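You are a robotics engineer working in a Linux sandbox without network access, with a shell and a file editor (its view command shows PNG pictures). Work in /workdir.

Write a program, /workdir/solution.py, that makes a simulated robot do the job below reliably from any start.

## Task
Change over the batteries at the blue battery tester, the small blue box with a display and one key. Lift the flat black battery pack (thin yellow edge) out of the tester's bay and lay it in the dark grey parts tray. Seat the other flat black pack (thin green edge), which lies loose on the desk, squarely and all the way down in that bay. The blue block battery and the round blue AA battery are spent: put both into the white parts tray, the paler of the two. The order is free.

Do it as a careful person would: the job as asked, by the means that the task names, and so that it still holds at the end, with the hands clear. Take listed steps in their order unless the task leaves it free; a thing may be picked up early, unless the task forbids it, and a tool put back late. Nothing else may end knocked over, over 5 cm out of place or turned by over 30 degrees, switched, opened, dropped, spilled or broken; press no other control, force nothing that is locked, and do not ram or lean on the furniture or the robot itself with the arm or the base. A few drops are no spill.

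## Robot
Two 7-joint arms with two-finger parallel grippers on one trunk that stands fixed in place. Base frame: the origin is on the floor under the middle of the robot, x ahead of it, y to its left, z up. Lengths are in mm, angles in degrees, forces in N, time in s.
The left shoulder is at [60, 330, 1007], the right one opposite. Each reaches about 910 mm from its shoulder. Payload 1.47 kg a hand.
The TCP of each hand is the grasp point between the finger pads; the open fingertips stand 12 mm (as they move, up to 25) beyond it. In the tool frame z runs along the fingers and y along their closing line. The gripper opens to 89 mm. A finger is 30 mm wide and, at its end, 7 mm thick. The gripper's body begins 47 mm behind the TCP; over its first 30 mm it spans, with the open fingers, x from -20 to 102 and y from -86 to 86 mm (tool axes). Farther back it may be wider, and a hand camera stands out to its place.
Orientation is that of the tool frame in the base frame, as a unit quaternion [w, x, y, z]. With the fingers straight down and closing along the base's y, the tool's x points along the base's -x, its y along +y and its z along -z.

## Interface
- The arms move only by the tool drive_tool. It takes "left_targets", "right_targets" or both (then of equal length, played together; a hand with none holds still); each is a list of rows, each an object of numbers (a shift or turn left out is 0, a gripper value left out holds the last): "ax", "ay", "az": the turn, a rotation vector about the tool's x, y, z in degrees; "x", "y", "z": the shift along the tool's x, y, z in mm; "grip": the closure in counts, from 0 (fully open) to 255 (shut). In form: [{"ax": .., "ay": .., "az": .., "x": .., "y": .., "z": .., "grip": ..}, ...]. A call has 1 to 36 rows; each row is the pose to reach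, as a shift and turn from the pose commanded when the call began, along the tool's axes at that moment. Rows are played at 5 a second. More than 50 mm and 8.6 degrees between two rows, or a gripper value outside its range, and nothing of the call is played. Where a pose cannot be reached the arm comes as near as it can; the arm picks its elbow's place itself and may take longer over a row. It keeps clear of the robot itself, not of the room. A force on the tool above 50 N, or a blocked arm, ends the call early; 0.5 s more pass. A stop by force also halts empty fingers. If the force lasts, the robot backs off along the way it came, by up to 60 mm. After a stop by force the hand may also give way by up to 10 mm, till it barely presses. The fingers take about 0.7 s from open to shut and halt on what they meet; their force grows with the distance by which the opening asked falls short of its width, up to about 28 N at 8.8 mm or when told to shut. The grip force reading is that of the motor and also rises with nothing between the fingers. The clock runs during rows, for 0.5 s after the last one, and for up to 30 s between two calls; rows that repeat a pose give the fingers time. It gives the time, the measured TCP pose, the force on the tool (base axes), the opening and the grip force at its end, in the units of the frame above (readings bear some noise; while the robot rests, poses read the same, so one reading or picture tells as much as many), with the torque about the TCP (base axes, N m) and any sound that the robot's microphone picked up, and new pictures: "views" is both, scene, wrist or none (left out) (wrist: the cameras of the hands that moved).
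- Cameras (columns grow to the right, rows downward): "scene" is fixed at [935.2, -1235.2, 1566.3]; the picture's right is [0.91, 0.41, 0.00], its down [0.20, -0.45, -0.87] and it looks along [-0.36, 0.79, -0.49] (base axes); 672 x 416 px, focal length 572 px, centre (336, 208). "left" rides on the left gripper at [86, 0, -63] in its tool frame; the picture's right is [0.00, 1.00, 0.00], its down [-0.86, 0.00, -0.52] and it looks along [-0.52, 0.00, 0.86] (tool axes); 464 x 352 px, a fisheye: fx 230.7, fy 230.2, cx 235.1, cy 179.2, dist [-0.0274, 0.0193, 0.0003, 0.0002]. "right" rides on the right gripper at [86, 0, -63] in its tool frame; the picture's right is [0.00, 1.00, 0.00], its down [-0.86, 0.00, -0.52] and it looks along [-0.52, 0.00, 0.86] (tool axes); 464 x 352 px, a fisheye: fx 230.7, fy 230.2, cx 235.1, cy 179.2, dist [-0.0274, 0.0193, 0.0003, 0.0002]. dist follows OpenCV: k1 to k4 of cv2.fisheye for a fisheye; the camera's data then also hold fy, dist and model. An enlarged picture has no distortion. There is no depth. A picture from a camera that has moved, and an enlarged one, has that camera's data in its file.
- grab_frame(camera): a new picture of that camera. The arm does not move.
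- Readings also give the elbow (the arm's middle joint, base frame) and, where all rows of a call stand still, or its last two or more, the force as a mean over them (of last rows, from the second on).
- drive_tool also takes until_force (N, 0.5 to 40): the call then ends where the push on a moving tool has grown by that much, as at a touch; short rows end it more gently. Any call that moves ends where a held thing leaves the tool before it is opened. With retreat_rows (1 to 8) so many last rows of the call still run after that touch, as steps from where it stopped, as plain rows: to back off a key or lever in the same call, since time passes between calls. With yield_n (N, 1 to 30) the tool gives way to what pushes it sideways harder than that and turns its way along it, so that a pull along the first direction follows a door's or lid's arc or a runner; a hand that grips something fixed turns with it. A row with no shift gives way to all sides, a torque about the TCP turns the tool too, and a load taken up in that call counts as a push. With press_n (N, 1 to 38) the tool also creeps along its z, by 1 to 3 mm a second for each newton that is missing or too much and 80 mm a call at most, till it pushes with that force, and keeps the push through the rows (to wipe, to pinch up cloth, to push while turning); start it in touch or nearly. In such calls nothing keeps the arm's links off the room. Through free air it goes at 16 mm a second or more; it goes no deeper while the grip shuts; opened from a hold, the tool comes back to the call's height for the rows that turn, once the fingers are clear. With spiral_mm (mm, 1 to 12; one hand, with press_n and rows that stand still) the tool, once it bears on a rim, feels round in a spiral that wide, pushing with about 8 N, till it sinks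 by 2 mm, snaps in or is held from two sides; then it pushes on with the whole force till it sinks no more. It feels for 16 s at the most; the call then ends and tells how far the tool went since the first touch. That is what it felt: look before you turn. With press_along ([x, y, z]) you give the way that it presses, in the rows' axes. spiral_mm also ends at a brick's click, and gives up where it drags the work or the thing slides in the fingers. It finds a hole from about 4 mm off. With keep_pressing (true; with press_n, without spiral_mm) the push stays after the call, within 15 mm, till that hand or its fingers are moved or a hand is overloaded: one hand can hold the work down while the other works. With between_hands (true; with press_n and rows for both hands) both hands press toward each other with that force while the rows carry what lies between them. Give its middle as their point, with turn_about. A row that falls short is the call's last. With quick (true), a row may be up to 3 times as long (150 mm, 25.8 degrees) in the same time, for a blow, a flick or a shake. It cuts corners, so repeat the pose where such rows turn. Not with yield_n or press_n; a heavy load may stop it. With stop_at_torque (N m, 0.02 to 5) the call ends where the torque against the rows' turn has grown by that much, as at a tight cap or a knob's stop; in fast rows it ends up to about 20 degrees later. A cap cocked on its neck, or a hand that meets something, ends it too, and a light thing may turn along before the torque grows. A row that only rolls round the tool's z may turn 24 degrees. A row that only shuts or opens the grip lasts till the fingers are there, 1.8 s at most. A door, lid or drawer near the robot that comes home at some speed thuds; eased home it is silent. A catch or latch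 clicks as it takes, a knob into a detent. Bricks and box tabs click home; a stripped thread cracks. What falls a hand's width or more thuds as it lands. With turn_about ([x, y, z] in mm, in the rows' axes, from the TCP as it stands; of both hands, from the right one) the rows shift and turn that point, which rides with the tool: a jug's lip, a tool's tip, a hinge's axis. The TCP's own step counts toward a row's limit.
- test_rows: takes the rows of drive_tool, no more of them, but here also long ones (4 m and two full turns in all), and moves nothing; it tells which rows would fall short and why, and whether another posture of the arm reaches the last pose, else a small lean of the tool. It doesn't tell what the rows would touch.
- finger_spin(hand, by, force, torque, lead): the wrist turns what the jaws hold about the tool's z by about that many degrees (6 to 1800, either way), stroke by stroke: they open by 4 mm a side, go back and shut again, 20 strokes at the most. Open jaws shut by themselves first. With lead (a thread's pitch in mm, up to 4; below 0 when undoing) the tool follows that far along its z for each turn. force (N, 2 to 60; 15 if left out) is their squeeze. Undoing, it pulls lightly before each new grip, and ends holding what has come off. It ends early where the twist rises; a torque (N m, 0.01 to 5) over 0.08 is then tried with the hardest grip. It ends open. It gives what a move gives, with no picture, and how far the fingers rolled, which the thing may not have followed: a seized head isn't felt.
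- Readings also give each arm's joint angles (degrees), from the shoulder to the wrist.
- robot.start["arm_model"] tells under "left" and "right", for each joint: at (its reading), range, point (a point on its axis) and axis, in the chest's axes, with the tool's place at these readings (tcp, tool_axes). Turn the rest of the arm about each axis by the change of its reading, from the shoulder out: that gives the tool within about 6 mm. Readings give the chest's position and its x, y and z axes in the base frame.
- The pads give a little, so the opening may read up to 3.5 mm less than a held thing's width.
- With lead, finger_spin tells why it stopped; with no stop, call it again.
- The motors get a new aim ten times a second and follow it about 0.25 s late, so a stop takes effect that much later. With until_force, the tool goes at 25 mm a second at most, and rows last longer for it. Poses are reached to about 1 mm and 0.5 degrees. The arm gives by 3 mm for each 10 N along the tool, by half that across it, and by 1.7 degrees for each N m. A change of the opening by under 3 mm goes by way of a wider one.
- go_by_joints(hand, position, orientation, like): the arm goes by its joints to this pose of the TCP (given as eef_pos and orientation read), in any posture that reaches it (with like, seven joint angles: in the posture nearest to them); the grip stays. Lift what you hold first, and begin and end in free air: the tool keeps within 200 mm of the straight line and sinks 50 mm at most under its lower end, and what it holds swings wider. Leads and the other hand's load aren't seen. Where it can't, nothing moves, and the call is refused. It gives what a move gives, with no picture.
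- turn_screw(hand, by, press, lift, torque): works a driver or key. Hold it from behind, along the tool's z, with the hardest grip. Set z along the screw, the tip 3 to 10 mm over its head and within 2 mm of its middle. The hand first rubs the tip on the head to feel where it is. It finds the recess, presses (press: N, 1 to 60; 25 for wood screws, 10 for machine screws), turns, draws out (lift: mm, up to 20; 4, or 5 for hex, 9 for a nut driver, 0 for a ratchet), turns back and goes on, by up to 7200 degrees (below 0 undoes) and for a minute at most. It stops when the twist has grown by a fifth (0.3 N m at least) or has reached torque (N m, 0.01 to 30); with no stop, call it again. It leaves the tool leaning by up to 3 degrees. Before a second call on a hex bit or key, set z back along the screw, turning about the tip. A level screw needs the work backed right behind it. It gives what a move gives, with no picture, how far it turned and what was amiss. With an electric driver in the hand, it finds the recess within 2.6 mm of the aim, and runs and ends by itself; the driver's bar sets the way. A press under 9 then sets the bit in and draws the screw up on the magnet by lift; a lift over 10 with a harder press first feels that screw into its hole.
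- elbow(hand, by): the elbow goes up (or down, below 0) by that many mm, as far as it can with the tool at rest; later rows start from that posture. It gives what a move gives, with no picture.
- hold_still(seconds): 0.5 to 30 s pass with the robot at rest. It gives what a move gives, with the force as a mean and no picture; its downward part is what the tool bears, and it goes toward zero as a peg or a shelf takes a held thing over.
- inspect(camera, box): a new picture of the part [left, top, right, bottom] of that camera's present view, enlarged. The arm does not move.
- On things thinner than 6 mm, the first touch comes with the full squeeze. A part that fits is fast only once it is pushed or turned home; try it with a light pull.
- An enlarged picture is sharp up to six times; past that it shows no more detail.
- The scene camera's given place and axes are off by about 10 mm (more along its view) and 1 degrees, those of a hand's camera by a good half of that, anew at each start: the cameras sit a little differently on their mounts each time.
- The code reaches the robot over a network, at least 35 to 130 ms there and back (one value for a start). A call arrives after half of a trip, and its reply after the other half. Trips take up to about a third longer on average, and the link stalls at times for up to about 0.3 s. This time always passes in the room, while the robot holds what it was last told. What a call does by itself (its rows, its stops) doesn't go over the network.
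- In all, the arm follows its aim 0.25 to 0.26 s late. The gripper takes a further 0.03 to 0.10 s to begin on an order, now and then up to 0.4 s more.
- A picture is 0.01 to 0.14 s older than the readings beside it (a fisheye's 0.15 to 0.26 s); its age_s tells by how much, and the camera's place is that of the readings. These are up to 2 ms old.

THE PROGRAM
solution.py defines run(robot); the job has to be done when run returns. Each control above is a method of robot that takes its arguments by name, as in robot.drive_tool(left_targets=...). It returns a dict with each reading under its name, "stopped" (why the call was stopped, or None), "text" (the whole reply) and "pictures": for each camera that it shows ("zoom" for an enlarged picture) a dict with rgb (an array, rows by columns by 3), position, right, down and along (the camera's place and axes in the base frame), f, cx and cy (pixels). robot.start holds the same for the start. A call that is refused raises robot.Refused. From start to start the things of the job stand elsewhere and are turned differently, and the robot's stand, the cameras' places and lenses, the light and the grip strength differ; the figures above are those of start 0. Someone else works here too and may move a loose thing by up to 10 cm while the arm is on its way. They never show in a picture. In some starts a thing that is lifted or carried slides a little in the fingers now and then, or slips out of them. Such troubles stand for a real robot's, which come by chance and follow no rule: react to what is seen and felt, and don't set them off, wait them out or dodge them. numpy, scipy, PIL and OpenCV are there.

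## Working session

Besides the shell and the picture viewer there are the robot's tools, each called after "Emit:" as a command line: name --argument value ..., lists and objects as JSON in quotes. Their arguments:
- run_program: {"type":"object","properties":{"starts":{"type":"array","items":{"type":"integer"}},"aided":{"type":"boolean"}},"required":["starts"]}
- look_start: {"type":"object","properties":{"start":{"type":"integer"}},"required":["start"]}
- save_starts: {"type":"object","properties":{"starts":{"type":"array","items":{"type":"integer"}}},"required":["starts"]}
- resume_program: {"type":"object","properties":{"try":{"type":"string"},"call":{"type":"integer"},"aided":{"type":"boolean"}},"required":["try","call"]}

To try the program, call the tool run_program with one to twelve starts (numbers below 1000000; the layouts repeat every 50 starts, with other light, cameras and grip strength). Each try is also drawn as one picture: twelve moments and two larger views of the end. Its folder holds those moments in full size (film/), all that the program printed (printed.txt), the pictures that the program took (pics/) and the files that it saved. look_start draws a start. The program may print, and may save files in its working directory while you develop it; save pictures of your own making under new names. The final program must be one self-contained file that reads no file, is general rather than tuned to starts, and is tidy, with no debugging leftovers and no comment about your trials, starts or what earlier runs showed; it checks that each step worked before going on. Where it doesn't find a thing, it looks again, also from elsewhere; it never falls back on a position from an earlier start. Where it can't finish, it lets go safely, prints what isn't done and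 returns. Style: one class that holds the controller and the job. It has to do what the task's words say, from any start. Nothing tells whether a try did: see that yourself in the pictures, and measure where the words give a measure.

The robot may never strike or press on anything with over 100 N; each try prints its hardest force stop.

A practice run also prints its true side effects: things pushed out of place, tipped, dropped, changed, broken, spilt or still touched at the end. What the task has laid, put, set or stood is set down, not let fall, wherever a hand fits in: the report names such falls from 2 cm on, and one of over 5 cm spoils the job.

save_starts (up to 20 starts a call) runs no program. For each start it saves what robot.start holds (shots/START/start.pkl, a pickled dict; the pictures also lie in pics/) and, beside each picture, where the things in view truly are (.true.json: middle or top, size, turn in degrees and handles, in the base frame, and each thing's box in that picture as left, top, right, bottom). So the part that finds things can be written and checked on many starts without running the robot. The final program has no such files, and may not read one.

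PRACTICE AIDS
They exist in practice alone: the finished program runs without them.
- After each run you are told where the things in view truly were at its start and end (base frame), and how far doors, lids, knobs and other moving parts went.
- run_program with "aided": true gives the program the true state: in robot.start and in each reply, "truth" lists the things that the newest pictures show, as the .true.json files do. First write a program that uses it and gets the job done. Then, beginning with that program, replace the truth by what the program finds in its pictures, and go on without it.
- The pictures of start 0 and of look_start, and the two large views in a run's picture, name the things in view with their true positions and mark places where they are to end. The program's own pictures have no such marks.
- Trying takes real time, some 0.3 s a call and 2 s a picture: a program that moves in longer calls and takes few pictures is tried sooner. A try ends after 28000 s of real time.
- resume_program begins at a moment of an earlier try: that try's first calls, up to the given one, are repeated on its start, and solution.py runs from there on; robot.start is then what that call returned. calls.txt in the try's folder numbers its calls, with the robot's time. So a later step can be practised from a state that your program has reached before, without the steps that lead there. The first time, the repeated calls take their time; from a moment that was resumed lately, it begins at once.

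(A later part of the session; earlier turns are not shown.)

View /workdir/v/a.png

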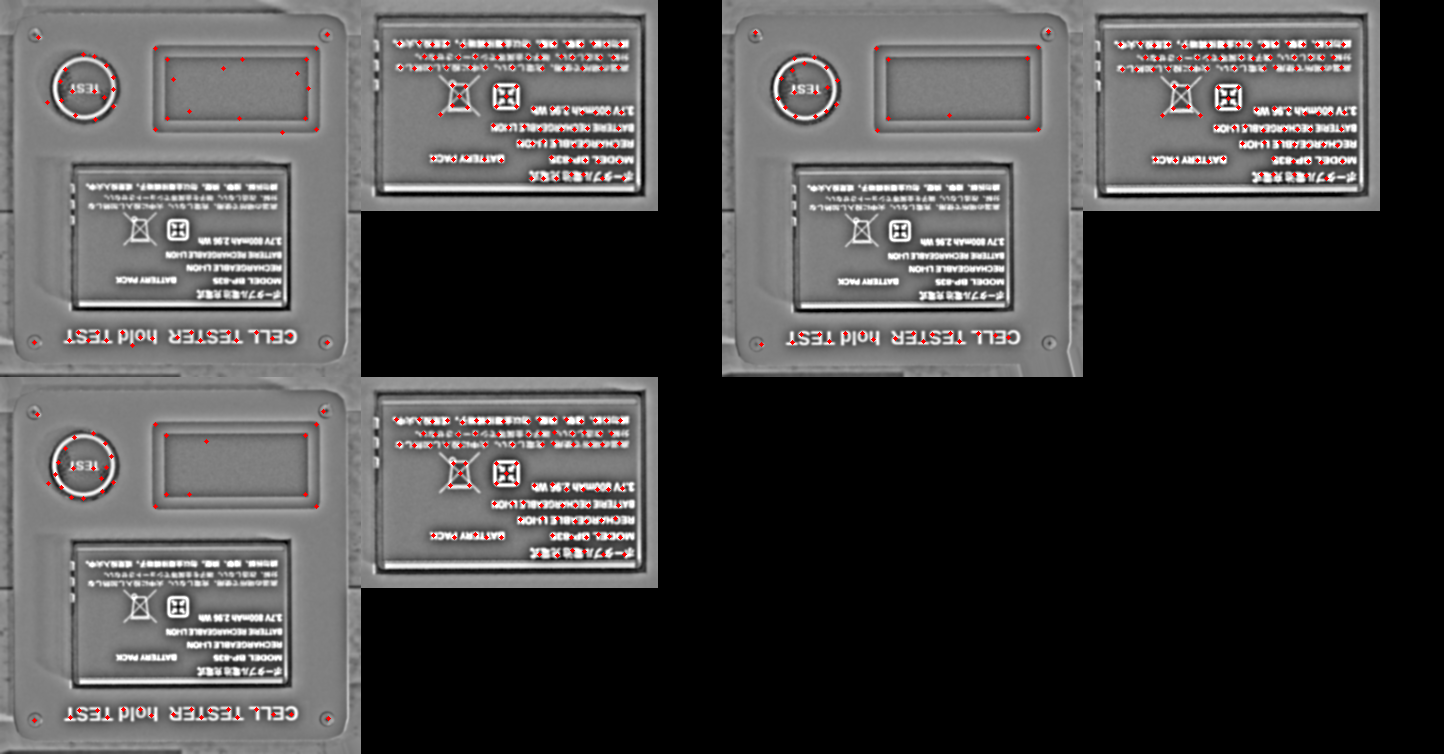

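```bash
cd /workdir && ls && cat part_base.py
```

```text
cal.pkl
cal_test.py
dev_collect.py
e1.py
e2.py
e3.py
lib0.py
mont.py
off.py
part_base.py
part_find.py
part_vision.py
pics
runs
shots
show.py
show2.py
solution.py
start0
t.py
t2.py
t3.py
v
"""Battery change-over at the cell tester (lengths in mm, angles in degrees, poses 4 x 4)."""
import cv2
import numpy as np
from scipy.optimize import least_squares
from scipy.spatial.transform import Rotation

SIDE = {"left": 1, "right": -1}
DESK_GUESS = 750.0      # only to aim the first pictures; the height is then measured

# The robot.
UPPER_ARM, FOREARM, WRIST_OFFSET, HAND_LENGTH = 297.7, 351.2, 76.0, 247.0
WRIST_REACH = 637.0     # shoulder to wrist, with the elbow still bent
FULL_OPENING = 89.0
CAMERA_MOUNT = np.array([[0, -0.856, -0.517, 86], [1, 0, 0, 0], [0, -0.517, 0.856, -63], [0, 0, 0, 1]])

# The things. Each has its origin in the middle of its top; the fingers close along its y.
SIZE = {"tester": (88, 84, 18), "grey tray": (110, 80, 16), "white tray": (110, 80, 16),
        "yellow pack": (35, 53, 7), "green pack": (35, 53, 7), "block battery": (48, 26, 17.5),
        "AA battery": (50, 14.3, 14.3)}
BAY_X, BAY_DEPTH = 12.0, 4.0    # the bay's middle lies this far from the tester's, away from display and key
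STRIPE_X = 15.3                 # a pack's coloured stripe runs along its edge on this side

# What a thing looks like from above: the colour, length, width and middle (x) of its outline, the height of the
# walls that add to it, and marks (colour, how much of it, weight, points).
TRAY_OUTLINE = ("grey", 110, 80, 0, 16, [("grey", 0, 0.4, [(x, y) for x in (-66, -30, 30, 66) for y in (-51, -20, 20, 51)
                                                           if abs(x) > 60 or abs(y) > 50])])
PACK_OUTLINE = ("black", 35, 53, 0, 7, [("black", 1, 0.3, [(x, y) for x in (-8, 0, 8) for y in (-16, 0, 16)])])
OUTLINE = {
    "tester": ("blue", 88, 84, 0, 15, [("blue", 0, 0.5, [(x, y) for x in (-1, 12, 25) for y in (-20, 0, 20)]),
                                       ("blue", 1, 0.3, [(-10, -20), (-10, 0), (-10, 20), (-26, -8), (32.5, 0)])]),
    "grey tray": TRAY_OUTLINE, "white tray": TRAY_OUTLINE, "yellow pack": PACK_OUTLINE, "green pack": PACK_OUTLINE,
    "block battery": ("small blue", 44.5, 26, 0, 17.5, [("small blue", 1, 0.5, [(0, 0), (12, 0), (-12, 0)])]),
    "AA battery": ("small blue", 39, 14.3, 5, 0, [("grey", 1, 0.15, [(-20, 0), (-20, 3), (-20, -3)])])}
SHADE = {"grey tray": (-1.5, -0.12), "white tray": (-0.12, 1.0)}
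LEAST_LIKENESS = 0.5
PATCH = 11              # half the side of a matched patch, in cells


class BatteryChange:
    """Finds the things with the hand cameras and does the job, checking each step."""

    def __init__(self, robot):
        self.robot = robot
        self.readings = robot.start
        self.desk = DESK_GUESS
        self.mount_error, self.desk_tint, self.prints = {}, {}, {}
        self.holding = {"left": None, "right": None}

    # ---------------------------------------------------------------- geometry

    @staticmethod
    def pose(position=(0, 0, 0), turn=(0, 0, 0)):
        """A pose from a position and a rotation vector."""
        pose = np.eye(4)
        pose[:3, :3] = Rotation.from_rotvec(turn, degrees=True).as_matrix()
        pose[:3, 3] = position
        return pose

    @staticmethod
    def apply(pose, points):
        return np.asarray(points, float) @ pose[:3, :3].T + pose[:3, 3]

    @staticmethod
    def turn_of(pose):
        return Rotation.from_matrix(pose[:3, :3]).as_rotvec(degrees=True)

    @staticmethod
    def yaw_of(pose):
        return np.degrees(np.arctan2(pose[1, 0], pose[0, 0]))

    @staticmethod
    def wrap(angle):
        return (angle + 180) % 360 - 180

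    @staticmethod
    def apart(first, second):
        """The distance between two poses along the desk."""
        return np.linalg.norm(first[:2, 3] - second[:2, 3])

    def level(self, x, y, z, yaw=0.0):
        return self.pose((x, y, z), (0, 0, yaw))

    def raised(self, pose, by):
        return self.pose((0, 0, by)) @ pose

    def downward(self, yaw, lean):
        """The tool pointing down, its camera on the side given by yaw, the fingers leaning that way."""
        return self.pose(turn=(0, 0, yaw)) @ self.pose(turn=(180, 0, 0)) @ self.pose(turn=(0, lean, 0))

    @staticmethod
    def fingertip(opening):
        """How far the fingertips stand beyond the TCP; they swing on links 55 mm long."""
        return np.sqrt(55.0 ** 2 - (opening / 2 - 9.0) ** 2) - 30.0

    # ---------------------------------------------------------------- arms

    def shoulder(self, hand):
        return np.array(self.robot.start["chest position"]) + self.robot.start["arm_model"][hand]["point"][0]

    def bearing(self, hand, pose):
        dx, dy = pose[:2, 3] - self.shoulder(hand)[:2]
        return np.degrees(np.arctan2(dy, dx))

    def twist(self, hand, tool):
        """The tool's yaw relative to the arm's direction; the last joint ends near +-175."""
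        return self.wrap(self.yaw_of(tool) - self.bearing(hand, tool))

    def wrist(self, hand, tool):
        """Where the wrist is, seen from the shoulder, with the tool at this pose."""
        along = tool[:3, 2]
        flange = tool[:3, 3] - HAND_LENGTH * along - self.shoulder(hand)
        across = flange - (flange @ along) * along
        return flange - WRIST_OFFSET * across / np.linalg.norm(across)

    def posture(self, hand, tool):
        """Rough joint angles for this pose with the elbow up."""
        wrist = self.wrist(hand, tool)
        span = np.clip(np.linalg.norm(wrist), 100, WRIST_REACH)
        rise = np.degrees(np.arcsin(np.clip(wrist[2] / span, -1, 1)))
        upper = np.degrees(np.arccos((span ** 2 + UPPER_ARM ** 2 - FOREARM ** 2) / (2 * span * UPPER_ARM)))
        bend = np.degrees(np.arccos((span ** 2 - UPPER_ARM ** 2 - FOREARM ** 2) / (2 * UPPER_ARM * FOREARM)))
        outward = np.degrees(np.arcsin(tool[:2, 2] @ wrist[:2] / np.linalg.norm(wrist[:2])))
        second, fourth = 80 - rise - upper, bend + 23
        sign = np.sign(self.robot.start["arm_model"][hand]["axis"][0][2])
        return [float(angle) for angle in (sign * self.bearing(hand, tool), second, 0, fourth, 0,
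                                           180 - second - fourth - outward, -sign * self.twist(hand, tool))]

    def tool(self, hand):
        w, x, y, z = self.readings[hand + "_orientation"]
        return self.pose(self.readings[hand + "_eef_pos"], Rotation.from_quat([x, y, z, w]).as_rotvec(degrees=True))

    def opening(self, hand):
        return self.readings[hand + "_gripper_width"]

    def drive(self, hand, poses, opening=None, **options):
        """Plays the poses as rows; returns why the robot stopped early, or None."""
        for first in range(0, len(poses), 36):
            origin = np.linalg.inv(self.tool(hand))
            rows = []
            for pose in poses[first:first + 36]:
                step = origin @ pose
                row = dict(zip(("x", "y", "z", "ax", "ay", "az"), map(float, (*step[:3, 3], *self.turn_of(step)))))
                if opening is not None:
                    row["grip"] = float(np.clip(255 * (1 - opening / FULL_OPENING), 0, 255))
                rows.append(row)
            self.readings = self.robot.drive_tool(**{hand + "_targets": rows}, **options)
            if self.readings["stopped"]:
                return self.readings["stopped"]
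        return None

    def line(self, start, end, stride):
        """Poses along a straight line, the end included."""
        shift, turn = end[:3, 3] - start[:3, 3], self.turn_of(np.linalg.inv(start) @ end)
        count = int(max(1, np.ceil(np.linalg.norm(shift) / stride), np.ceil(np.linalg.norm(turn) / 7)))
        return [self.pose(shift * k / count) @ start @ self.pose(turn=turn * k / count) for k in range(1, count + 1)]

    def move(self, hand, target, opening=None, stride=35.0):
        return self.drive(hand, self.line(self.tool(hand), target, stride) + [target] * 2, opening)

    def swing(self, hand, target):
        x, y, z, w = Rotation.from_matrix(target[:3, :3]).as_quat()
        self.readings = self.robot.go_by_joints(
            hand=hand, position=target[:3, 3].tolist(), orientation=[float(v) for v in (w, x, y, z)],
            like=self.posture(hand, target))

    def park(self, hand):
        self.swing(hand, self.pose((400, 530 * SIDE[hand], self.desk + 280)) @ self.downward(30 * SIDE[hand], 0))

    # ---------------------------------------------------------------- pictures

    def camera(self, hand):
        return self.tool(hand) @ CAMERA_MOUNT @ self.mount_error.get(hand, np.eye(4))

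    def viewpoint(self, centre, distance, yaw, lean):
        """The tool pose from which the centre is seen in the clear part of the picture, above the fingers."""
        tool = self.downward(yaw, lean)
        seen = self.apply(tool @ CAMERA_MOUNT, distance * np.array([0, -0.17, 0.985]))
        return self.pose(np.asarray(centre) - seen) @ tool

    def look(self, hand, centre, radius, settle=True):
        """An enlarged picture of this part of the desk, taken at rest."""
        if settle:
            self.readings = self.robot.hold_still(seconds=0.6)
        lens = self.robot.start["pictures"][hand]
        x, y, z = self.apply(np.linalg.inv(self.camera(hand)), centre)
        off_axis = np.hypot(x, y) + 1e-6
        middle = np.array([lens["cx"], lens["cy"]]) + lens["f"] * np.arctan2(off_axis, z) * np.array([x, y]) / off_axis
        half = np.clip(lens["f"] * np.arctan(radius / np.linalg.norm([x, y, z])), 35, 170)
        middle = np.clip(middle, half, np.array(lens["rgb"].shape[1::-1]) - half)
        box = [int(round(v)) for v in (*(middle - half), *(middle + half))]
        picture = self.robot.inspect(camera=hand, box=box)["pictures"]["zoom"]
        given = np.eye(4)
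        given[:3] = np.column_stack([picture[key] for key in ("right", "down", "along", "position")])
        return {"hand": hand, "rgb": picture["rgb"], "f": picture["f"], "centre": np.array([picture["cx"], picture["cy"]]),
                "given": given, "camera": given @ self.mount_error.get(hand, np.eye(4)),
                "tool": self.tool(hand), "opening": self.opening(hand), "holding": self.holding[hand]}
```

```bash
cd /workdir && cat part_vision.py part_find.py
```

```text
    def project(self, view, points):
        seen = self.apply(np.linalg.inv(view["camera"]), points)
        return view["centre"] + view["f"] * seen[..., :2] / np.maximum(seen[..., 2:], 1.0)

    def unhidden(self, view, spare_held=False):
        """Which pixels are covered neither by the gripper nor by what it holds."""
        clear = np.ones(view["rgb"].shape[:2], np.uint8)
        clear[max(0, int(view["centre"][1] + 0.6 * view["f"])):] = 0
        half, tip = view["opening"] / 2, self.fingertip(view["opening"])
        solids = [(view["tool"], (-width, width), (side * (half - inward), side * (half + outward)), span)
                  for side in (1, -1)
                  for width, inward, outward, span in ((16.5, 1.5, 9, (-20, tip + 1.5)), (17, 1.5, 16, (-20, tip - 14)),
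                                                       (21, 6, 36, (-40, tip - 38)))]
        if view["holding"] and not spare_held:
            name, in_hand = view["holding"]
            length, width, height = SIZE[name]
            solids.append((view["tool"] @ in_hand, (-length / 2 - 3, length / 2 + 3),
                           (-width / 2 - 2, width / 2 + 2), (-height - 2, 2)))
        for frame, *spans in solids:
            corners = np.stack(np.meshgrid(*spans), -1).reshape(-1, 3)
            outline = np.clip(self.project(view, self.apply(frame, corners)), -20000, 20000)
            cv2.fillConvexPoly(clear, cv2.convexHull(outline.astype(np.int32)), 0)
        return clear

    def flatten(self, view, plane, half, pitch, spare_held=False):
        """The picture as it lies on a plane (rows along its x, columns along its y), and where it is valid."""
        count = np.round(np.broadcast_to(half, 2) / pitch).astype(int)
        x, y = np.meshgrid(*(np.arange(-n, n + 1) * pitch for n in count), indexing="ij")
        pixels = self.project(view, self.apply(plane, np.dstack([x, y, 0 * x]))).astype(np.float32)
        shrink = pitch * view["f"] / np.linalg.norm(plane[:3, 3] - view["camera"][:3, 3])
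        rgb = cv2.GaussianBlur(view["rgb"].astype(np.float32), (0, 0), max(0.3, 0.4 * shrink))
        return (cv2.remap(rgb, pixels, None, cv2.INTER_LINEAR, borderMode=cv2.BORDER_REPLICATE),
                cv2.remap(self.unhidden(view, spare_held), pixels, None, cv2.INTER_NEAREST))

    @staticmethod
    def on_plane(cells, shape, pitch):
        """The place on its plane of each (row, column) of a flattened picture."""
        cells = np.atleast_2d(cells)
        return np.column_stack([(cells - (np.array(shape[:2]) - 1) / 2) * pitch, np.zeros(len(cells))])

    @staticmethod
    def detail(rgb):
        """The fine pattern of a picture, free of its brightness and of soft shadows."""
        grey = np.sqrt(rgb.mean(axis=2) + 4)
        return cv2.GaussianBlur(grey, (0, 0), 0.8) - cv2.GaussianBlur(grey, (0, 0), 6)

    @staticmethod
    def landmarks(detail, valid, count):
        """Cells of a pattern that can be recognised again."""
        inner = cv2.erode(valid, np.ones((2 * PATCH + 1,) * 2), borderValue=0)
        corners = cv2.goodFeaturesToTrack(detail, count, 0.002, PATCH, mask=inner, blockSize=7)
        return np.zeros((0, 2), int) if corners is None else corners[:, 0, ::-1].astype(int)

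    @staticmethod
    def follow(detail, cells, other, valid, radius, least=0.75):
        """Where the patches round these cells lie in the other pattern, which may have a wider margin; else nan."""
        margin = (np.array(other.shape) - detail.shape) // 2
        inner = cv2.erode(valid, np.ones((2 * PATCH + 1,) * 2), borderValue=0)
        found = np.full((len(cells), 2), np.nan)
        for index, (row, column) in enumerate(cells):
            patch = detail[row - PATCH:row + PATCH + 1, column - PATCH:column + PATCH + 1]
            top, left = np.maximum((row, column) + margin - PATCH - radius, 0)
            bottom, right = (row, column) + margin + PATCH + radius + 1
            fit = cv2.matchTemplate(other[top:bottom, left:right], patch, cv2.TM_CCOEFF_NORMED)
            r, c = np.unravel_index(fit.argmax(), fit.shape)
            inside = 0 < r < fit.shape[0] - 1 and 0 < c < fit.shape[1] - 1
            if inside and fit[r, c] > least and inner[top + r + PATCH, left + c + PATCH]:
                before, after = fit[(r - 1, r), (c, c - 1)], fit[(r + 1, r), (c, c + 1)]
                shift = 0.5 * (before - after) / np.minimum(before + after - 2 * fit[r, c], -1e-6)
                found[index] = (top + r + PATCH, left + c + PATCH) + shift
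        return found

    # ---------------------------------------------------------------- calibration

    def fit_mount(self, views, centre):
        """The camera's error on its mount and the desk's height, from marks seen in several views."""
        error, desk, pitch = np.zeros(6), centre[2], 0.5
        for radius in (40, 14):
            plane = self.level(centre[0], centre[1], desk)
            views = [dict(view, camera=view["given"] @ self.pose(error[:3], error[3:])) for view in views]
            flats = [self.flatten(view, plane, 130, pitch) for view in views]
            details = [self.detail(rgb) for rgb, _ in flats]
            cells = self.landmarks(details[0], flats[0][1], 400)
            rays = []
            for view, detail, (_, valid) in zip(views, details, flats):
                found = self.follow(details[0], cells, detail, valid, radius)
                seen = self.apply(np.linalg.inv(view["camera"]) @ plane, self.on_plane(found, detail.shape, pitch))
                rays.append(seen / np.linalg.norm(seen, axis=1, keepdims=True))
            rays = np.array(rays)
            rays = rays[:, np.isfinite(rays[..., 0]).sum(axis=0) >= len(views) - 1]
            for limit in (3.0, 1.0, 0.5):
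                if rays.shape[1] < 25:
                    return None
                error = least_squares(lambda e: np.r_[self.triangulate(views, rays, e)[1].ravel(), 0.01 * e],
                                      error, loss="cauchy", f_scale=limit / 3, max_nfev=30).x
                marks, misses = self.triangulate(views, rays, error)
                good = np.linalg.norm(misses, axis=2).max(axis=0) < limit
                rays, heights = rays[:, good], marks[good, 2]
            if len(heights) < 25:
                return None
            alike = np.abs(heights[:, None] - heights) < 1.0
            crowd = alike.sum(axis=1)
            floor = heights[crowd >= 0.3 * crowd.max()].min()
            desk = np.median(heights[(heights > floor - 1) & (heights < floor + 3)])
        return self.pose(error[:3], error[3:]), desk

    def triangulate(self, views, rays, error):
        """The marks nearest to their rays (views by marks by 3), and how far each ray misses, as seen from 200 mm."""
        cameras = np.array([view["given"] for view in views]) @ self.pose(error[:3], error[3:])
        seen = np.isfinite(rays[..., :1, None])
        along = np.einsum("vij,vmj->vmi", cameras[:, :3, :3], np.nan_to_num(rays))
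        across = (np.eye(3) - along[..., None] * along[..., None, :]) * seen
        origins = cameras[:, None, :3, 3]
        marks = np.linalg.solve(across.sum(axis=0), (across @ origins[..., None]).sum(axis=0))[..., 0]
        offsets = marks - origins
        return marks, 200 * (across @ offsets[..., None])[..., 0] / np.linalg.norm(offsets, axis=2, keepdims=True)

    # ---------------------------------------------------------------- finding things by their outline

    @staticmethod
    def tints(rgb):
        """Redness, blueness and lightness, as logarithms."""
        red, green, blue = np.moveaxis(np.log(rgb + 6), -1, 0)
        return np.stack([red - green, blue - red, (red + green + blue) / 3], -1)

    def colour_maps(self, view, plane, half, pitch):
        """Maps on a plane, from 0 to 1, of how blue, grey or black it is beside the pink desk; nan where hidden."""
        rgb, valid = self.flatten(view, plane, half, pitch)
        redness, blueness, lightness = np.moveaxis(self.tints(rgb) - self.desk_tint[view["hand"]], -1, 0)
        bare = (valid > 0) & (np.abs(redness) < 0.06) & (np.abs(blueness) < 0.15)
        if bare.mean() > 0.1:
            redness = redness - np.median(redness[bare])
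        not_blue = np.clip((0.9 - blueness) / 0.3, 0, 1)
        blue = np.clip((blueness - 0.3) / 0.5, 0, 1)
        grey = np.clip((-0.02 - redness) / 0.11, 0, 1) * not_blue
        shade = np.clip(128 + 40 * lightness, 0, 255).astype(np.uint8)
        darkness = (cv2.medianBlur(shade, int(50 / pitch) * 2 + 1) - 128.0) / 40 - lightness
        black = np.clip((darkness - 0.3) / 0.3, 0, 1) * np.clip((0.02 - redness) / 0.06, 0, 1) * not_blue
        _, blobs, boxes, _ = cv2.connectedComponentsWithStats((blue > 0.3).astype(np.uint8))
        small = boxes[:, 2:4].max(axis=1) * pitch < 85
        small[0] = True
        maps = {"blue": blue, "small blue": blue * small[blobs], "grey": grey, "black": black, "lightness": lightness}
        return {key: np.where(valid > 0, values, np.nan).astype(np.float32) for key, values in maps.items()}

    @staticmethod
    def sample(values, points, places, pitch):
        """The values at points (of a thing) with the thing at each of the places (x, y, yaw); 0 is the map's middle."""
        cos, sin = np.cos(np.radians(places[:, 2:])), np.sin(np.radians(places[:, 2:]))
        rows = (places[:, :1] + cos * points[..., 0] - sin * points[..., 1]) / pitch + (values.shape[0] - 1) / 2
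        columns = (places[:, 1:2] + sin * points[..., 0] + cos * points[..., 1]) / pitch + (values.shape[1] - 1) / 2
        return cv2.remap(values, columns.astype(np.float32), rows.astype(np.float32), cv2.INTER_LINEAR,
                         borderValue=float("nan"))

    def likeness(self, maps, pitch, name, places, eye, gaps):
        """How well the outline of a thing fits at each place, up to 1. The eye is where the camera stands."""
        colour, length, width, shift, wall, marks = OUTLINE[name]
        turn = np.radians(places[:, 2])
        offset = eye[:2] - places[:, :2]
        to_eye = np.column_stack([offset[:, 0] * np.cos(turn) + offset[:, 1] * np.sin(turn),
                                  offset[:, 1] * np.cos(turn) - offset[:, 0] * np.sin(turn)])[:, None]
        spread = np.linspace(-0.38, 0.38, 2 * len(gaps) + 2)[:, None]
        contrasts, shares = [], []
        for normal in np.array([(1, 0), (-1, 0), (0, 1), (0, -1)]):
            edge = (shift, 0) + (normal / 2 + spread * normal[::-1]) * (length, width)
            facing = ((to_eye - edge) @ normal > 0)[..., None]
            edge = edge + facing * (to_eye - edge) * wall / (wall + eye[2])
            steps = np.hstack([self.sample(maps[colour], edge - gap * normal, places, pitch)
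                               - self.sample(maps[colour], edge + gap * normal, places, pitch) for gap in gaps])
            shares.append(np.isfinite(steps).mean(axis=1))
            contrasts.append(np.nan_to_num(steps).mean(axis=1))
        contrasts, shares = np.array(contrasts), np.array(shares)
        seen = shares.sum(axis=0)
        score = contrasts.sum(axis=0) / np.maximum(seen, 2.0)
        weakest = np.where(shares > 0.3, contrasts / np.maximum(shares, 0.3), 1).min(axis=0)
        score = 0.75 * score + 0.25 * np.minimum(weakest, score)
        for mark_colour, wanted, weight, points in marks:
            wrong = np.abs(self.sample(maps[mark_colour], np.array(points, float), places, pitch) - wanted)
            score -= weight * np.nan_to_num(wrong, nan=0.3).mean(axis=1)
        return score

    def outlines(self, view, name, centre, reach):
        """The fits of a thing's outline within reach of the centre, as (score, pose), the best first."""
        colour, length, width, _, wall, _ = OUTLINE[name]
        top = self.desk + SIZE[name][2]
        plane = self.level(centre[0], centre[1], top if wall else top - SIZE[name][2] / 2)
        pitch, stride = (1.0 if reach > 60 else 0.5), min(width / 5, 5.0)
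        maps = self.colour_maps(view, plane, reach + length / 2 + 25, pitch)
        eye = view["camera"][:3, 3] - plane[:3, 3]
        cover = cv2.blur(np.nan_to_num(maps[colour], nan=0.3), (int(width / pitch),) * 2)
        cells = np.argwhere(cover > 0.35)
        spots = self.on_plane(cells[(cells % round(stride / pitch) == 0).all(axis=1)], cover.shape, pitch)[:, :2]
        spots = spots[np.abs(spots).max(axis=1) <= reach]
        if not len(spots):
            return []
        period = 360 if name in ("tester", "AA battery") else 180
        places = [np.column_stack([spots, np.full(len(spots), yaw)]) for yaw in range(0, period, 10)]
        scores = np.concatenate([self.likeness(maps, pitch, name, some, eye, (stride,)) for some in places])
        places = np.vstack(places)
        around = np.stack(np.meshgrid(*[np.arange(-2, 3.0)] * 3), -1).reshape(-1, 3) * (stride / 2, stride / 2, 4)
        fits = []
        for _ in range(10):
            if scores.max() < 0.3:
                break
            place = places[scores.argmax()]
            turned = np.abs(self.wrap((places[:, 2] - place[2]) * 360 / period)) * period / 360
            scores[(np.linalg.norm(places[:, :2] - place[:2], axis=1) < 0.6 * width) & (turned < 35)] = 0
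            for scale in (1, 0.5, 0.5, 0.25, 0.12, 0.06):
                tried = place + around * scale
                fit = self.likeness(maps, pitch, name, tried, eye, (0.8, 2.0, 4.0))
                place = tried[fit > fit.max() - 0.002].mean(axis=0)
            score = self.likeness(maps, pitch, name, place[None], eye, (2.5, 4.0))[0]
            if score > LEAST_LIKENESS and self.shade_fits(maps, pitch, name, place):
                fits.append((score, self.level(centre[0] + place[0], centre[1] + place[1], top, place[2])))
        fits.sort(key=lambda fit: -fit[0])
        return [fit for rank, fit in enumerate(fits)
                if all(self.apart(fit[1], better) > width for _, better in fits[:rank])]

    def shade_fits(self, maps, pitch, name, place):
        """Whether the thing there is as light, beside its surroundings, as the named one is."""
        if name not in SHADE:
            return True
        half = np.array(SIZE[name][:2]) / 2
        grid = np.stack(np.meshgrid(*[np.linspace(-1, 1, 9)] * 2), -1).reshape(-1, 2)
        border = grid[np.abs(grid).max(axis=1) == 1]
        inside, outside = (self.sample(maps["lightness"], points, place[None], pitch)[0]
                           for points in (grid * (half - 8), border * (half + 14)))
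        if np.isnan(inside).all() or np.isnan(outside).all():
            return False
        darkest, lightest = SHADE[name]
        return darkest < np.nanpercentile(inside, 70) - np.nanmedian(outside) < lightest

    # ---------------------------------------------------------------- finding things by their print

    def learn(self, name, view, pose, half, pitch, blank=None):
        """Keeps the print on a flat face, but for a blank (middle x, half length, half width), to know it again."""
        rgb, valid = self.flatten(view, pose, half + 4, pitch)
        x, y, _ = self.on_plane(np.argwhere(valid >= 0), valid.shape, pitch).T.reshape(3, *valid.shape)
        valid = valid * (np.abs(x) < half[0]) * (np.abs(y) < half[1])
        if blank:
            valid = valid * ((np.abs(x - blank[0]) > blank[1]) | (np.abs(y) > blank[2]))
        detail = self.detail(rgb)
        self.prints[name] = {"half": half + 4, "pitch": pitch, "detail": detail,
                             "cells": self.landmarks(detail, valid, 90), "keys": self.keys(detail, valid, pitch)}

    def keys(self, detail, valid, pitch):
        """Places and descriptions of a pattern's features that are known again at any turn."""
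        grey = np.clip(128 + 45 * detail, 0, 255).astype(np.uint8)
        points, descriptions = cv2.SIFT_create(4000, contrastThreshold=0.02).detectAndCompute(grey, valid)
        cells = np.array([point.pt[::-1] for point in points]).reshape(-1, 2)
        return self.on_plane(cells, detail.shape, pitch)[:, :2], descriptions

    def recognise(self, view, name, centre, reach):
        """The poses of all faces with this print within reach of the centre."""
        known = self.prints[name]
        plane, pitch = self.level(*centre), max(known["pitch"], 0.25)
        rgb, valid = self.flatten(view, plane, reach + known["half"].max(), pitch)
        places, descriptions = self.keys(self.detail(rgb), valid, pitch)
        if len(places) < 10:
            return []
        pairs = cv2.BFMatcher().knnMatch(descriptions, known["keys"][1], k=2)
        pairs = np.array([(best.trainIdx, best.queryIdx) for best, next_best in pairs
                          if best.distance < 0.8 * next_best.distance]).reshape(-1, 2)
        poses = []
        for _ in range(3):
            if len(pairs) < 6:
                break
            fit, used = cv2.estimateAffinePartial2D(known["keys"][0][pairs[:, 0]], places[pairs[:, 1]],
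                                                    ransacReprojThreshold=1.5, maxIters=5000)
            if fit is None or used.sum() < 6:
                break
            pairs = pairs[used[:, 0] == 0]
            scale, eye = np.hypot(*fit[:, 0]), view["camera"][:3, 3]
            if 0.75 < scale < 1.3:
                middle = eye + (self.apply(plane, (*fit[:, 2], 0)) - eye) / scale
                poses.append(self.track(view, name, self.level(*middle, self.yaw_of(fit))))
        return [pose for pose in poses if pose is not None]

    def track(self, view, name, pose, level=False, spare_held=False):
        """The exact pose of a printed face that lies within 5 mm of this pose, or None; level keeps its plane."""
        known = self.prints[name]
        pitch, free = known["pitch"], [0, 1, 5] if level else list(range(6))
        marks = self.on_plane(known["cells"], known["detail"].shape, pitch)

        def moved(change):
            full = np.zeros(6)
            full[free] = change
            return pose @ self.pose(full[:3], full[3:])

        for radius in (5.0, 2.0, 1.0):
            rgb, valid = self.flatten(view, pose, known["half"] + 6, pitch, spare_held)
            found = self.follow(known["detail"], known["cells"], self.detail(rgb), valid, int(radius / pitch), 0.65)
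            good = np.isfinite(found[:, 0])
            if good.sum() < 10:
                return None
            pixels = self.project(view, self.apply(pose, self.on_plane(found[good], valid.shape, pitch)))
            size = np.linalg.norm(pose[:3, 3] - view["camera"][:3, 3]) / view["f"]
            fit = least_squares(
                lambda change: np.r_[size * (self.project(view, self.apply(moved(change), marks[good])) - pixels).ravel(),
                                     0.005 * change], np.zeros(len(free)), loss="cauchy", f_scale=radius / 6)
            pose = moved(fit.x)
        misses = np.linalg.norm(fit.fun[:-len(free)].reshape(-1, 2), axis=1)
        return pose if (misses < 0.25).sum() >= max(10, 0.5 * len(misses)) else None

    def pack_name(self, view, pose):
        """Which pack lies there, by the colour of its stripe."""
        rgb, valid = self.flatten(view, pose @ self.pose((STRIPE_X, 0, 0)), (1.0, 20.0), 0.5, spare_held=True)
        redness = self.tints(rgb)[..., 0][valid > 0] - self.desk_tint[view["hand"]][0]
        return "green pack" if len(redness) and np.median(redness) < -0.2 else "yellow pack"
```

```bash
cd /workdir && cat off.py t.py t3.py dev_collect.py mont.py show2.py; ls runs
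```

```text
import pickle,glob,time,sys,os
import numpy as np,cv2
from mont import mont
np.set_printoptions(suppress=True,linewidth=200,precision=2)
src=''.join(open(f).read() for f in ['part_base.py','part_vision.py','part_find.py','part_job.py'] if os.path.exists(f))
exec(compile(src,'core','exec'))
class Fake:
    Refused=KeyError
    def __init__(s,n=1): s.start=pickle.load(open(f'shots/{n%50}/start.pkl','rb'))
def datasets():
    for f in sorted(glob.glob('runs/00[89]_*/data.pkl')):
        yield int(f.split('start')[1].split('/')[0]),pickle.load(open(f,'rb'))
TN={'tester':'battery tester bay','grey tray':'grey parts tray','white tray':'white parts tray','green pack':'green-edged battery pack','yellow pack':'yellow-edged battery pack','block battery':'block battery','AA battery':'aa battery'}
def true_pose(j,T,name):
    t=T[TN[name]]; c=np.array(t.get('centre',t.get('top')),float); yaw=t['yaw']
    if name=='tester': return j.level(c[0]-12,c[1],768,yaw+90)
    if 'pack' in name: return j.level(c[0],c[1],c[2]+3.5,yaw+90)
    if 'block' in name: return j.level(c[0],c[1],767.5,yaw+90)
    return j.level(c[0],c[1],750+SIZE[name][2],yaw)
def calibrated():
    C=pickle.load(open('cal.pkl','rb'))
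    for n,D in datasets():
        j=BatteryChange(Fake(n))
        for h in ('right','left'): j.mount_error[h]=C[n,h][0]
        j.desk=C[n,'right'][1]; j.desks={h:C[n,h][1] for h in SIDE}
        for v in D['survey']+D['close']+D['cal']['left']+D['cal']['right']: v['camera']=v['given']@j.mount_error[v['hand']]
        for h in SIDE:
            f,ok=j.flatten(D['cal'][h][2],j.level(600,140*SIDE[h],750),(70,110),2); j.desk_tint[h]=np.median(j.tints(f)[ok>0],axis=0)
        yield n,j,D

def err(j,P,Q,name):
    d=np.linalg.inv(Q)@P; y=j.yaw_of(d)
    if name not in('tester','AA battery'): y=(y+90)%180-90
    return np.r_[d[:2,3],y]
from off import *
names=['tester','green pack','grey tray','AA battery','block battery','white tray']
E={n:[] for n in names}
for n,j,D in calibrated():
    o=f'{n:3d}'; t=time.time()
    for name in names:
        Q=true_pose(j,D['survey'][0]['truth'],name); F=[]
        for v,y in zip(D['survey'],(0,-330,330)): F+=j.outlines(v,name,(640,y),240)
        good=[s for s,P in F if np.linalg.norm(P[:2,3]-Q[:2,3])<9]; bad=[(round(float(s),2),*P[:2,3].round().astype(int).tolist()) for s,P in F if np.linalg.norm(P[:2,3]-Q[:2,3])>=9]
        o+=f' |{name[:5]} {max(good+[0]):.2f} {max(bad) if bad else ""}'
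    print(o,round(time.time()-t,1))
    for k,v in enumerate(D['close']):
        name=names[k//2]; Q=true_pose(j,v['truth'],name); j.desk=j.desks[v['hand']]
        F=j.outlines(v,name,Q[:2,3]+(5,-8),100 if k%2==0 else 20)
        E[name].append(np.r_[F[0][0],err(j,F[0][1],Q,name)] if F else np.full(4,99))
for name in names:
    e=np.array(E[name]); print(name,'score',e[:,0].min().round(2),'mean',e[:,1:].mean(0),'max wide',np.abs(e[::2,1:]).max(0),'near',np.abs(e[1::2,1:]).max(0))
from off import *
ims=[]
for n,j,D in calibrated():
    v=D['close'][1]; Q=true_pose(j,v['truth'],'tester'); T=j.outlines(v,'tester',Q[:2,3]+(5,-8),20)[0][1]
    t=time.time()
    j.learn('tester',v,T,np.array([43,41.]),.25,(BAY_X,21,30))
    Y=T@j.pose((BAY_X,0,3))
    j.learn('pack',v,Y,np.array([17,25.5]),.2)
    o=f'{n} T{err(j,T,Q,"tester")} n={len(j.prints["tester"]["cells"])},{len(j.prints["pack"]["cells"])},{len(j.prints["pack"]["keys"][0])} {j.pack_name(v,Y)[0]}'
    for k in (2,3):
        v=D['close'][k]; G=true_pose(j,v['truth'],'green pack')
        F=j.recognise(v,'pack',G[:3,3]+(5,5,0),100 if k==2 else 20)
        F=[P for P in F if j.apart(P,G)<20]
        if F: d=np.linalg.inv(G)@F[0]; o+=f' | {d[:3,3]}{j.turn_of(d)} {j.pack_name(v,F[0])[0]}'
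        else: o+=' | none'
    for v in [D['close'][0],D['cal']['right'][1]]:
        F=j.recognise(v,'tester',T[:3,3]+(5,5,0),30)
        if F: d=np.linalg.inv(T)@F[0]; o+=f' | T{np.linalg.norm(d[:2,3]):.2f},{d[2,3]:.2f}'
        else: o+=' | none'
    print(o,round(time.time()-t,1))
    if n in(103,96,91):
      for k in('tester','pack'):
        p=j.prints[k]; im=np.dstack([np.clip(128+45*p['detail'],0,255).astype(np.uint8)]*3)
        for r,c in p['cells']: cv2.circle(im,(int(c),int(r)),2,(0,0,255),-1)
        ims.append(im)
mont(ims,4,'v/a.png',1)

import pickle
def run(robot):
    j=BatteryChange(robot); D={'cal':{},'survey':[],'close':[],'hover':[]}; T={}
    insp=robot.inspect
    class P:
        start=robot.start; Refused=robot.Refused
        def __getattr__(s,n):
            def f(**k):
                o=getattr(robot,n)(**k)
                for t in o.get('truth') or []: T[t['name']]=t
                return o
            return f
    j.robot=P()
    for t in robot.start['truth']: T[t['name']]=t
    def look(h,c,r):
        v=j.look(h,c,r); v['truth']=dict(T); v['joints']=j.readings[h+'_joint angles']; return v
    j.park('left')
    for h in ('right','left'):
        s=SIDE[h]; c=np.array([680,140*s,750.]); D['cal'][h]=[]
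        for i,(d,yaw,lean) in enumerate([(230,0,18),(210,55,15),(300,0,35),(210,-55,15),(170,0,28)]):
            t=j.viewpoint(c,d,yaw-18*s,lean)
            j.swing(h,t) if i==0 else j.move(h,t)
            D['cal'][h].append(look(h,c,110))
        for y in ([0,-330] if h=='right' else [330]):
            c=np.array([640,y,750.]); j.swing(h,j.viewpoint(c,400,0,21)); D['survey'].append(look(h,c,240))
        for n in (['battery tester bay','green-edged battery pack','grey parts tray'] if h=='right' else ['aa battery','block battery','white parts tray']):
            c=np.array(T[n].get('centre',T[n].get('top')))
            if n=='battery tester bay': c=c+[-12,0,4]
            t=j.viewpoint(c,210,j.bearing(h,j.pose(c)),21)
            for lean in range(21,50,2):
                t=j.viewpoint(c,210,j.bearing(h,j.pose(c)),lean)
                if np.linalg.norm(j.wrist(h,t))<WRIST_REACH: break
            j.swing(h,t); v=look(h,c,150); v['name']=n; D['close'].append(v)
            c=np.array(T[n].get('centre',T[n].get('top')))
            if n=='battery tester bay': c=c+[-12,0,4]
            v=look(h,c,75 if 'tray' in n else 55); v['name']=n; D['close'].append(v)
        if h=='right':
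            o=robot.test_rows(right_targets=[{'x':20},{'x':900,'az':200}]); D['test']=o
        j.park(h)
    pickle.dump(D,open('data.pkl','wb'))
import sys,cv2,numpy as np
def mont(ims,cols,path,scale=1):
    h=max(i.shape[0] for i in ims); w=max(i.shape[1] for i in ims)
    rows=(len(ims)+cols-1)//cols
    M=np.zeros((rows*h,cols*w,3),np.uint8)
    for k,i in enumerate(ims):
        if i.ndim==2: i=np.dstack([i]*3)
        M[(k//cols)*h:(k//cols)*h+i.shape[0],(k%cols)*w:(k%cols)*w+i.shape[1]]=i
    if scale!=1: M=cv2.resize(M,None,fx=scale,fy=scale,interpolation=cv2.INTER_CUBIC if scale>1 else cv2.INTER_AREA)
    cv2.imwrite(path,M)
if __name__=='__main__':
    mont([cv2.imread(f) for f in sys.argv[4:]],int(sys.argv[2]),sys.argv[1],float(sys.argv[3]))
import json,pickle,sys,glob,os
import numpy as np
def truth(s):
    T={}
    for f in glob.glob(f'shots/{s}/pics/*.true.json'):
        for t in json.load(open(f))['things']: T[t['name']]=t
    return T
if __name__=='__main__':
  allnames={}
  for s in sorted(int(x) for x in os.listdir('shots')):
    st=pickle.load(open(f'shots/{s}/start.pkl','rb'))
    T=truth(s)
    o=f'{s:2d} '
    for n,k in [('battery tester bay','bay'),('green-edged battery pack','gr'),('aa battery','aa'),('block battery','bl'),('grey parts tray','G'),('white parts tray','W')]:
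        t=T.get(n)
        if t is None: o+=f' {k}:None'; continue
        c=t.get('centre',t.get('top'))
        o+=f' {k}:{c[0]:.0f},{c[1]:.0f},{c[2]:.0f}/{t["yaw"]:.0f}'
    print(o,'L',np.round(st['left_eef_pos']).astype(int),'R',np.round(st['right_eef_pos']).astype(int), st['left_orientation'] if st['left_orientation']!=[0,0,1,0] else '')
    b=T['battery tester bay']['top']
    for n,t in T.items():
        c=t.get('centre',t.get('top'))
        allnames.setdefault(n,set()).add((c[0]-b[0],c[1]-b[1],c[2],str(t.get('size')),t.get('yaw')))
  for n,v in allnames.items():
    print(n,len(v),list(v)[:3])
004_start8
005_start1
006_start38
007_start38
008_start103
008_start65
009_start106
009_start113
009_start131
009_start149
009_start72
009_start80
009_start88
009_start91
009_start96
009_start98
```

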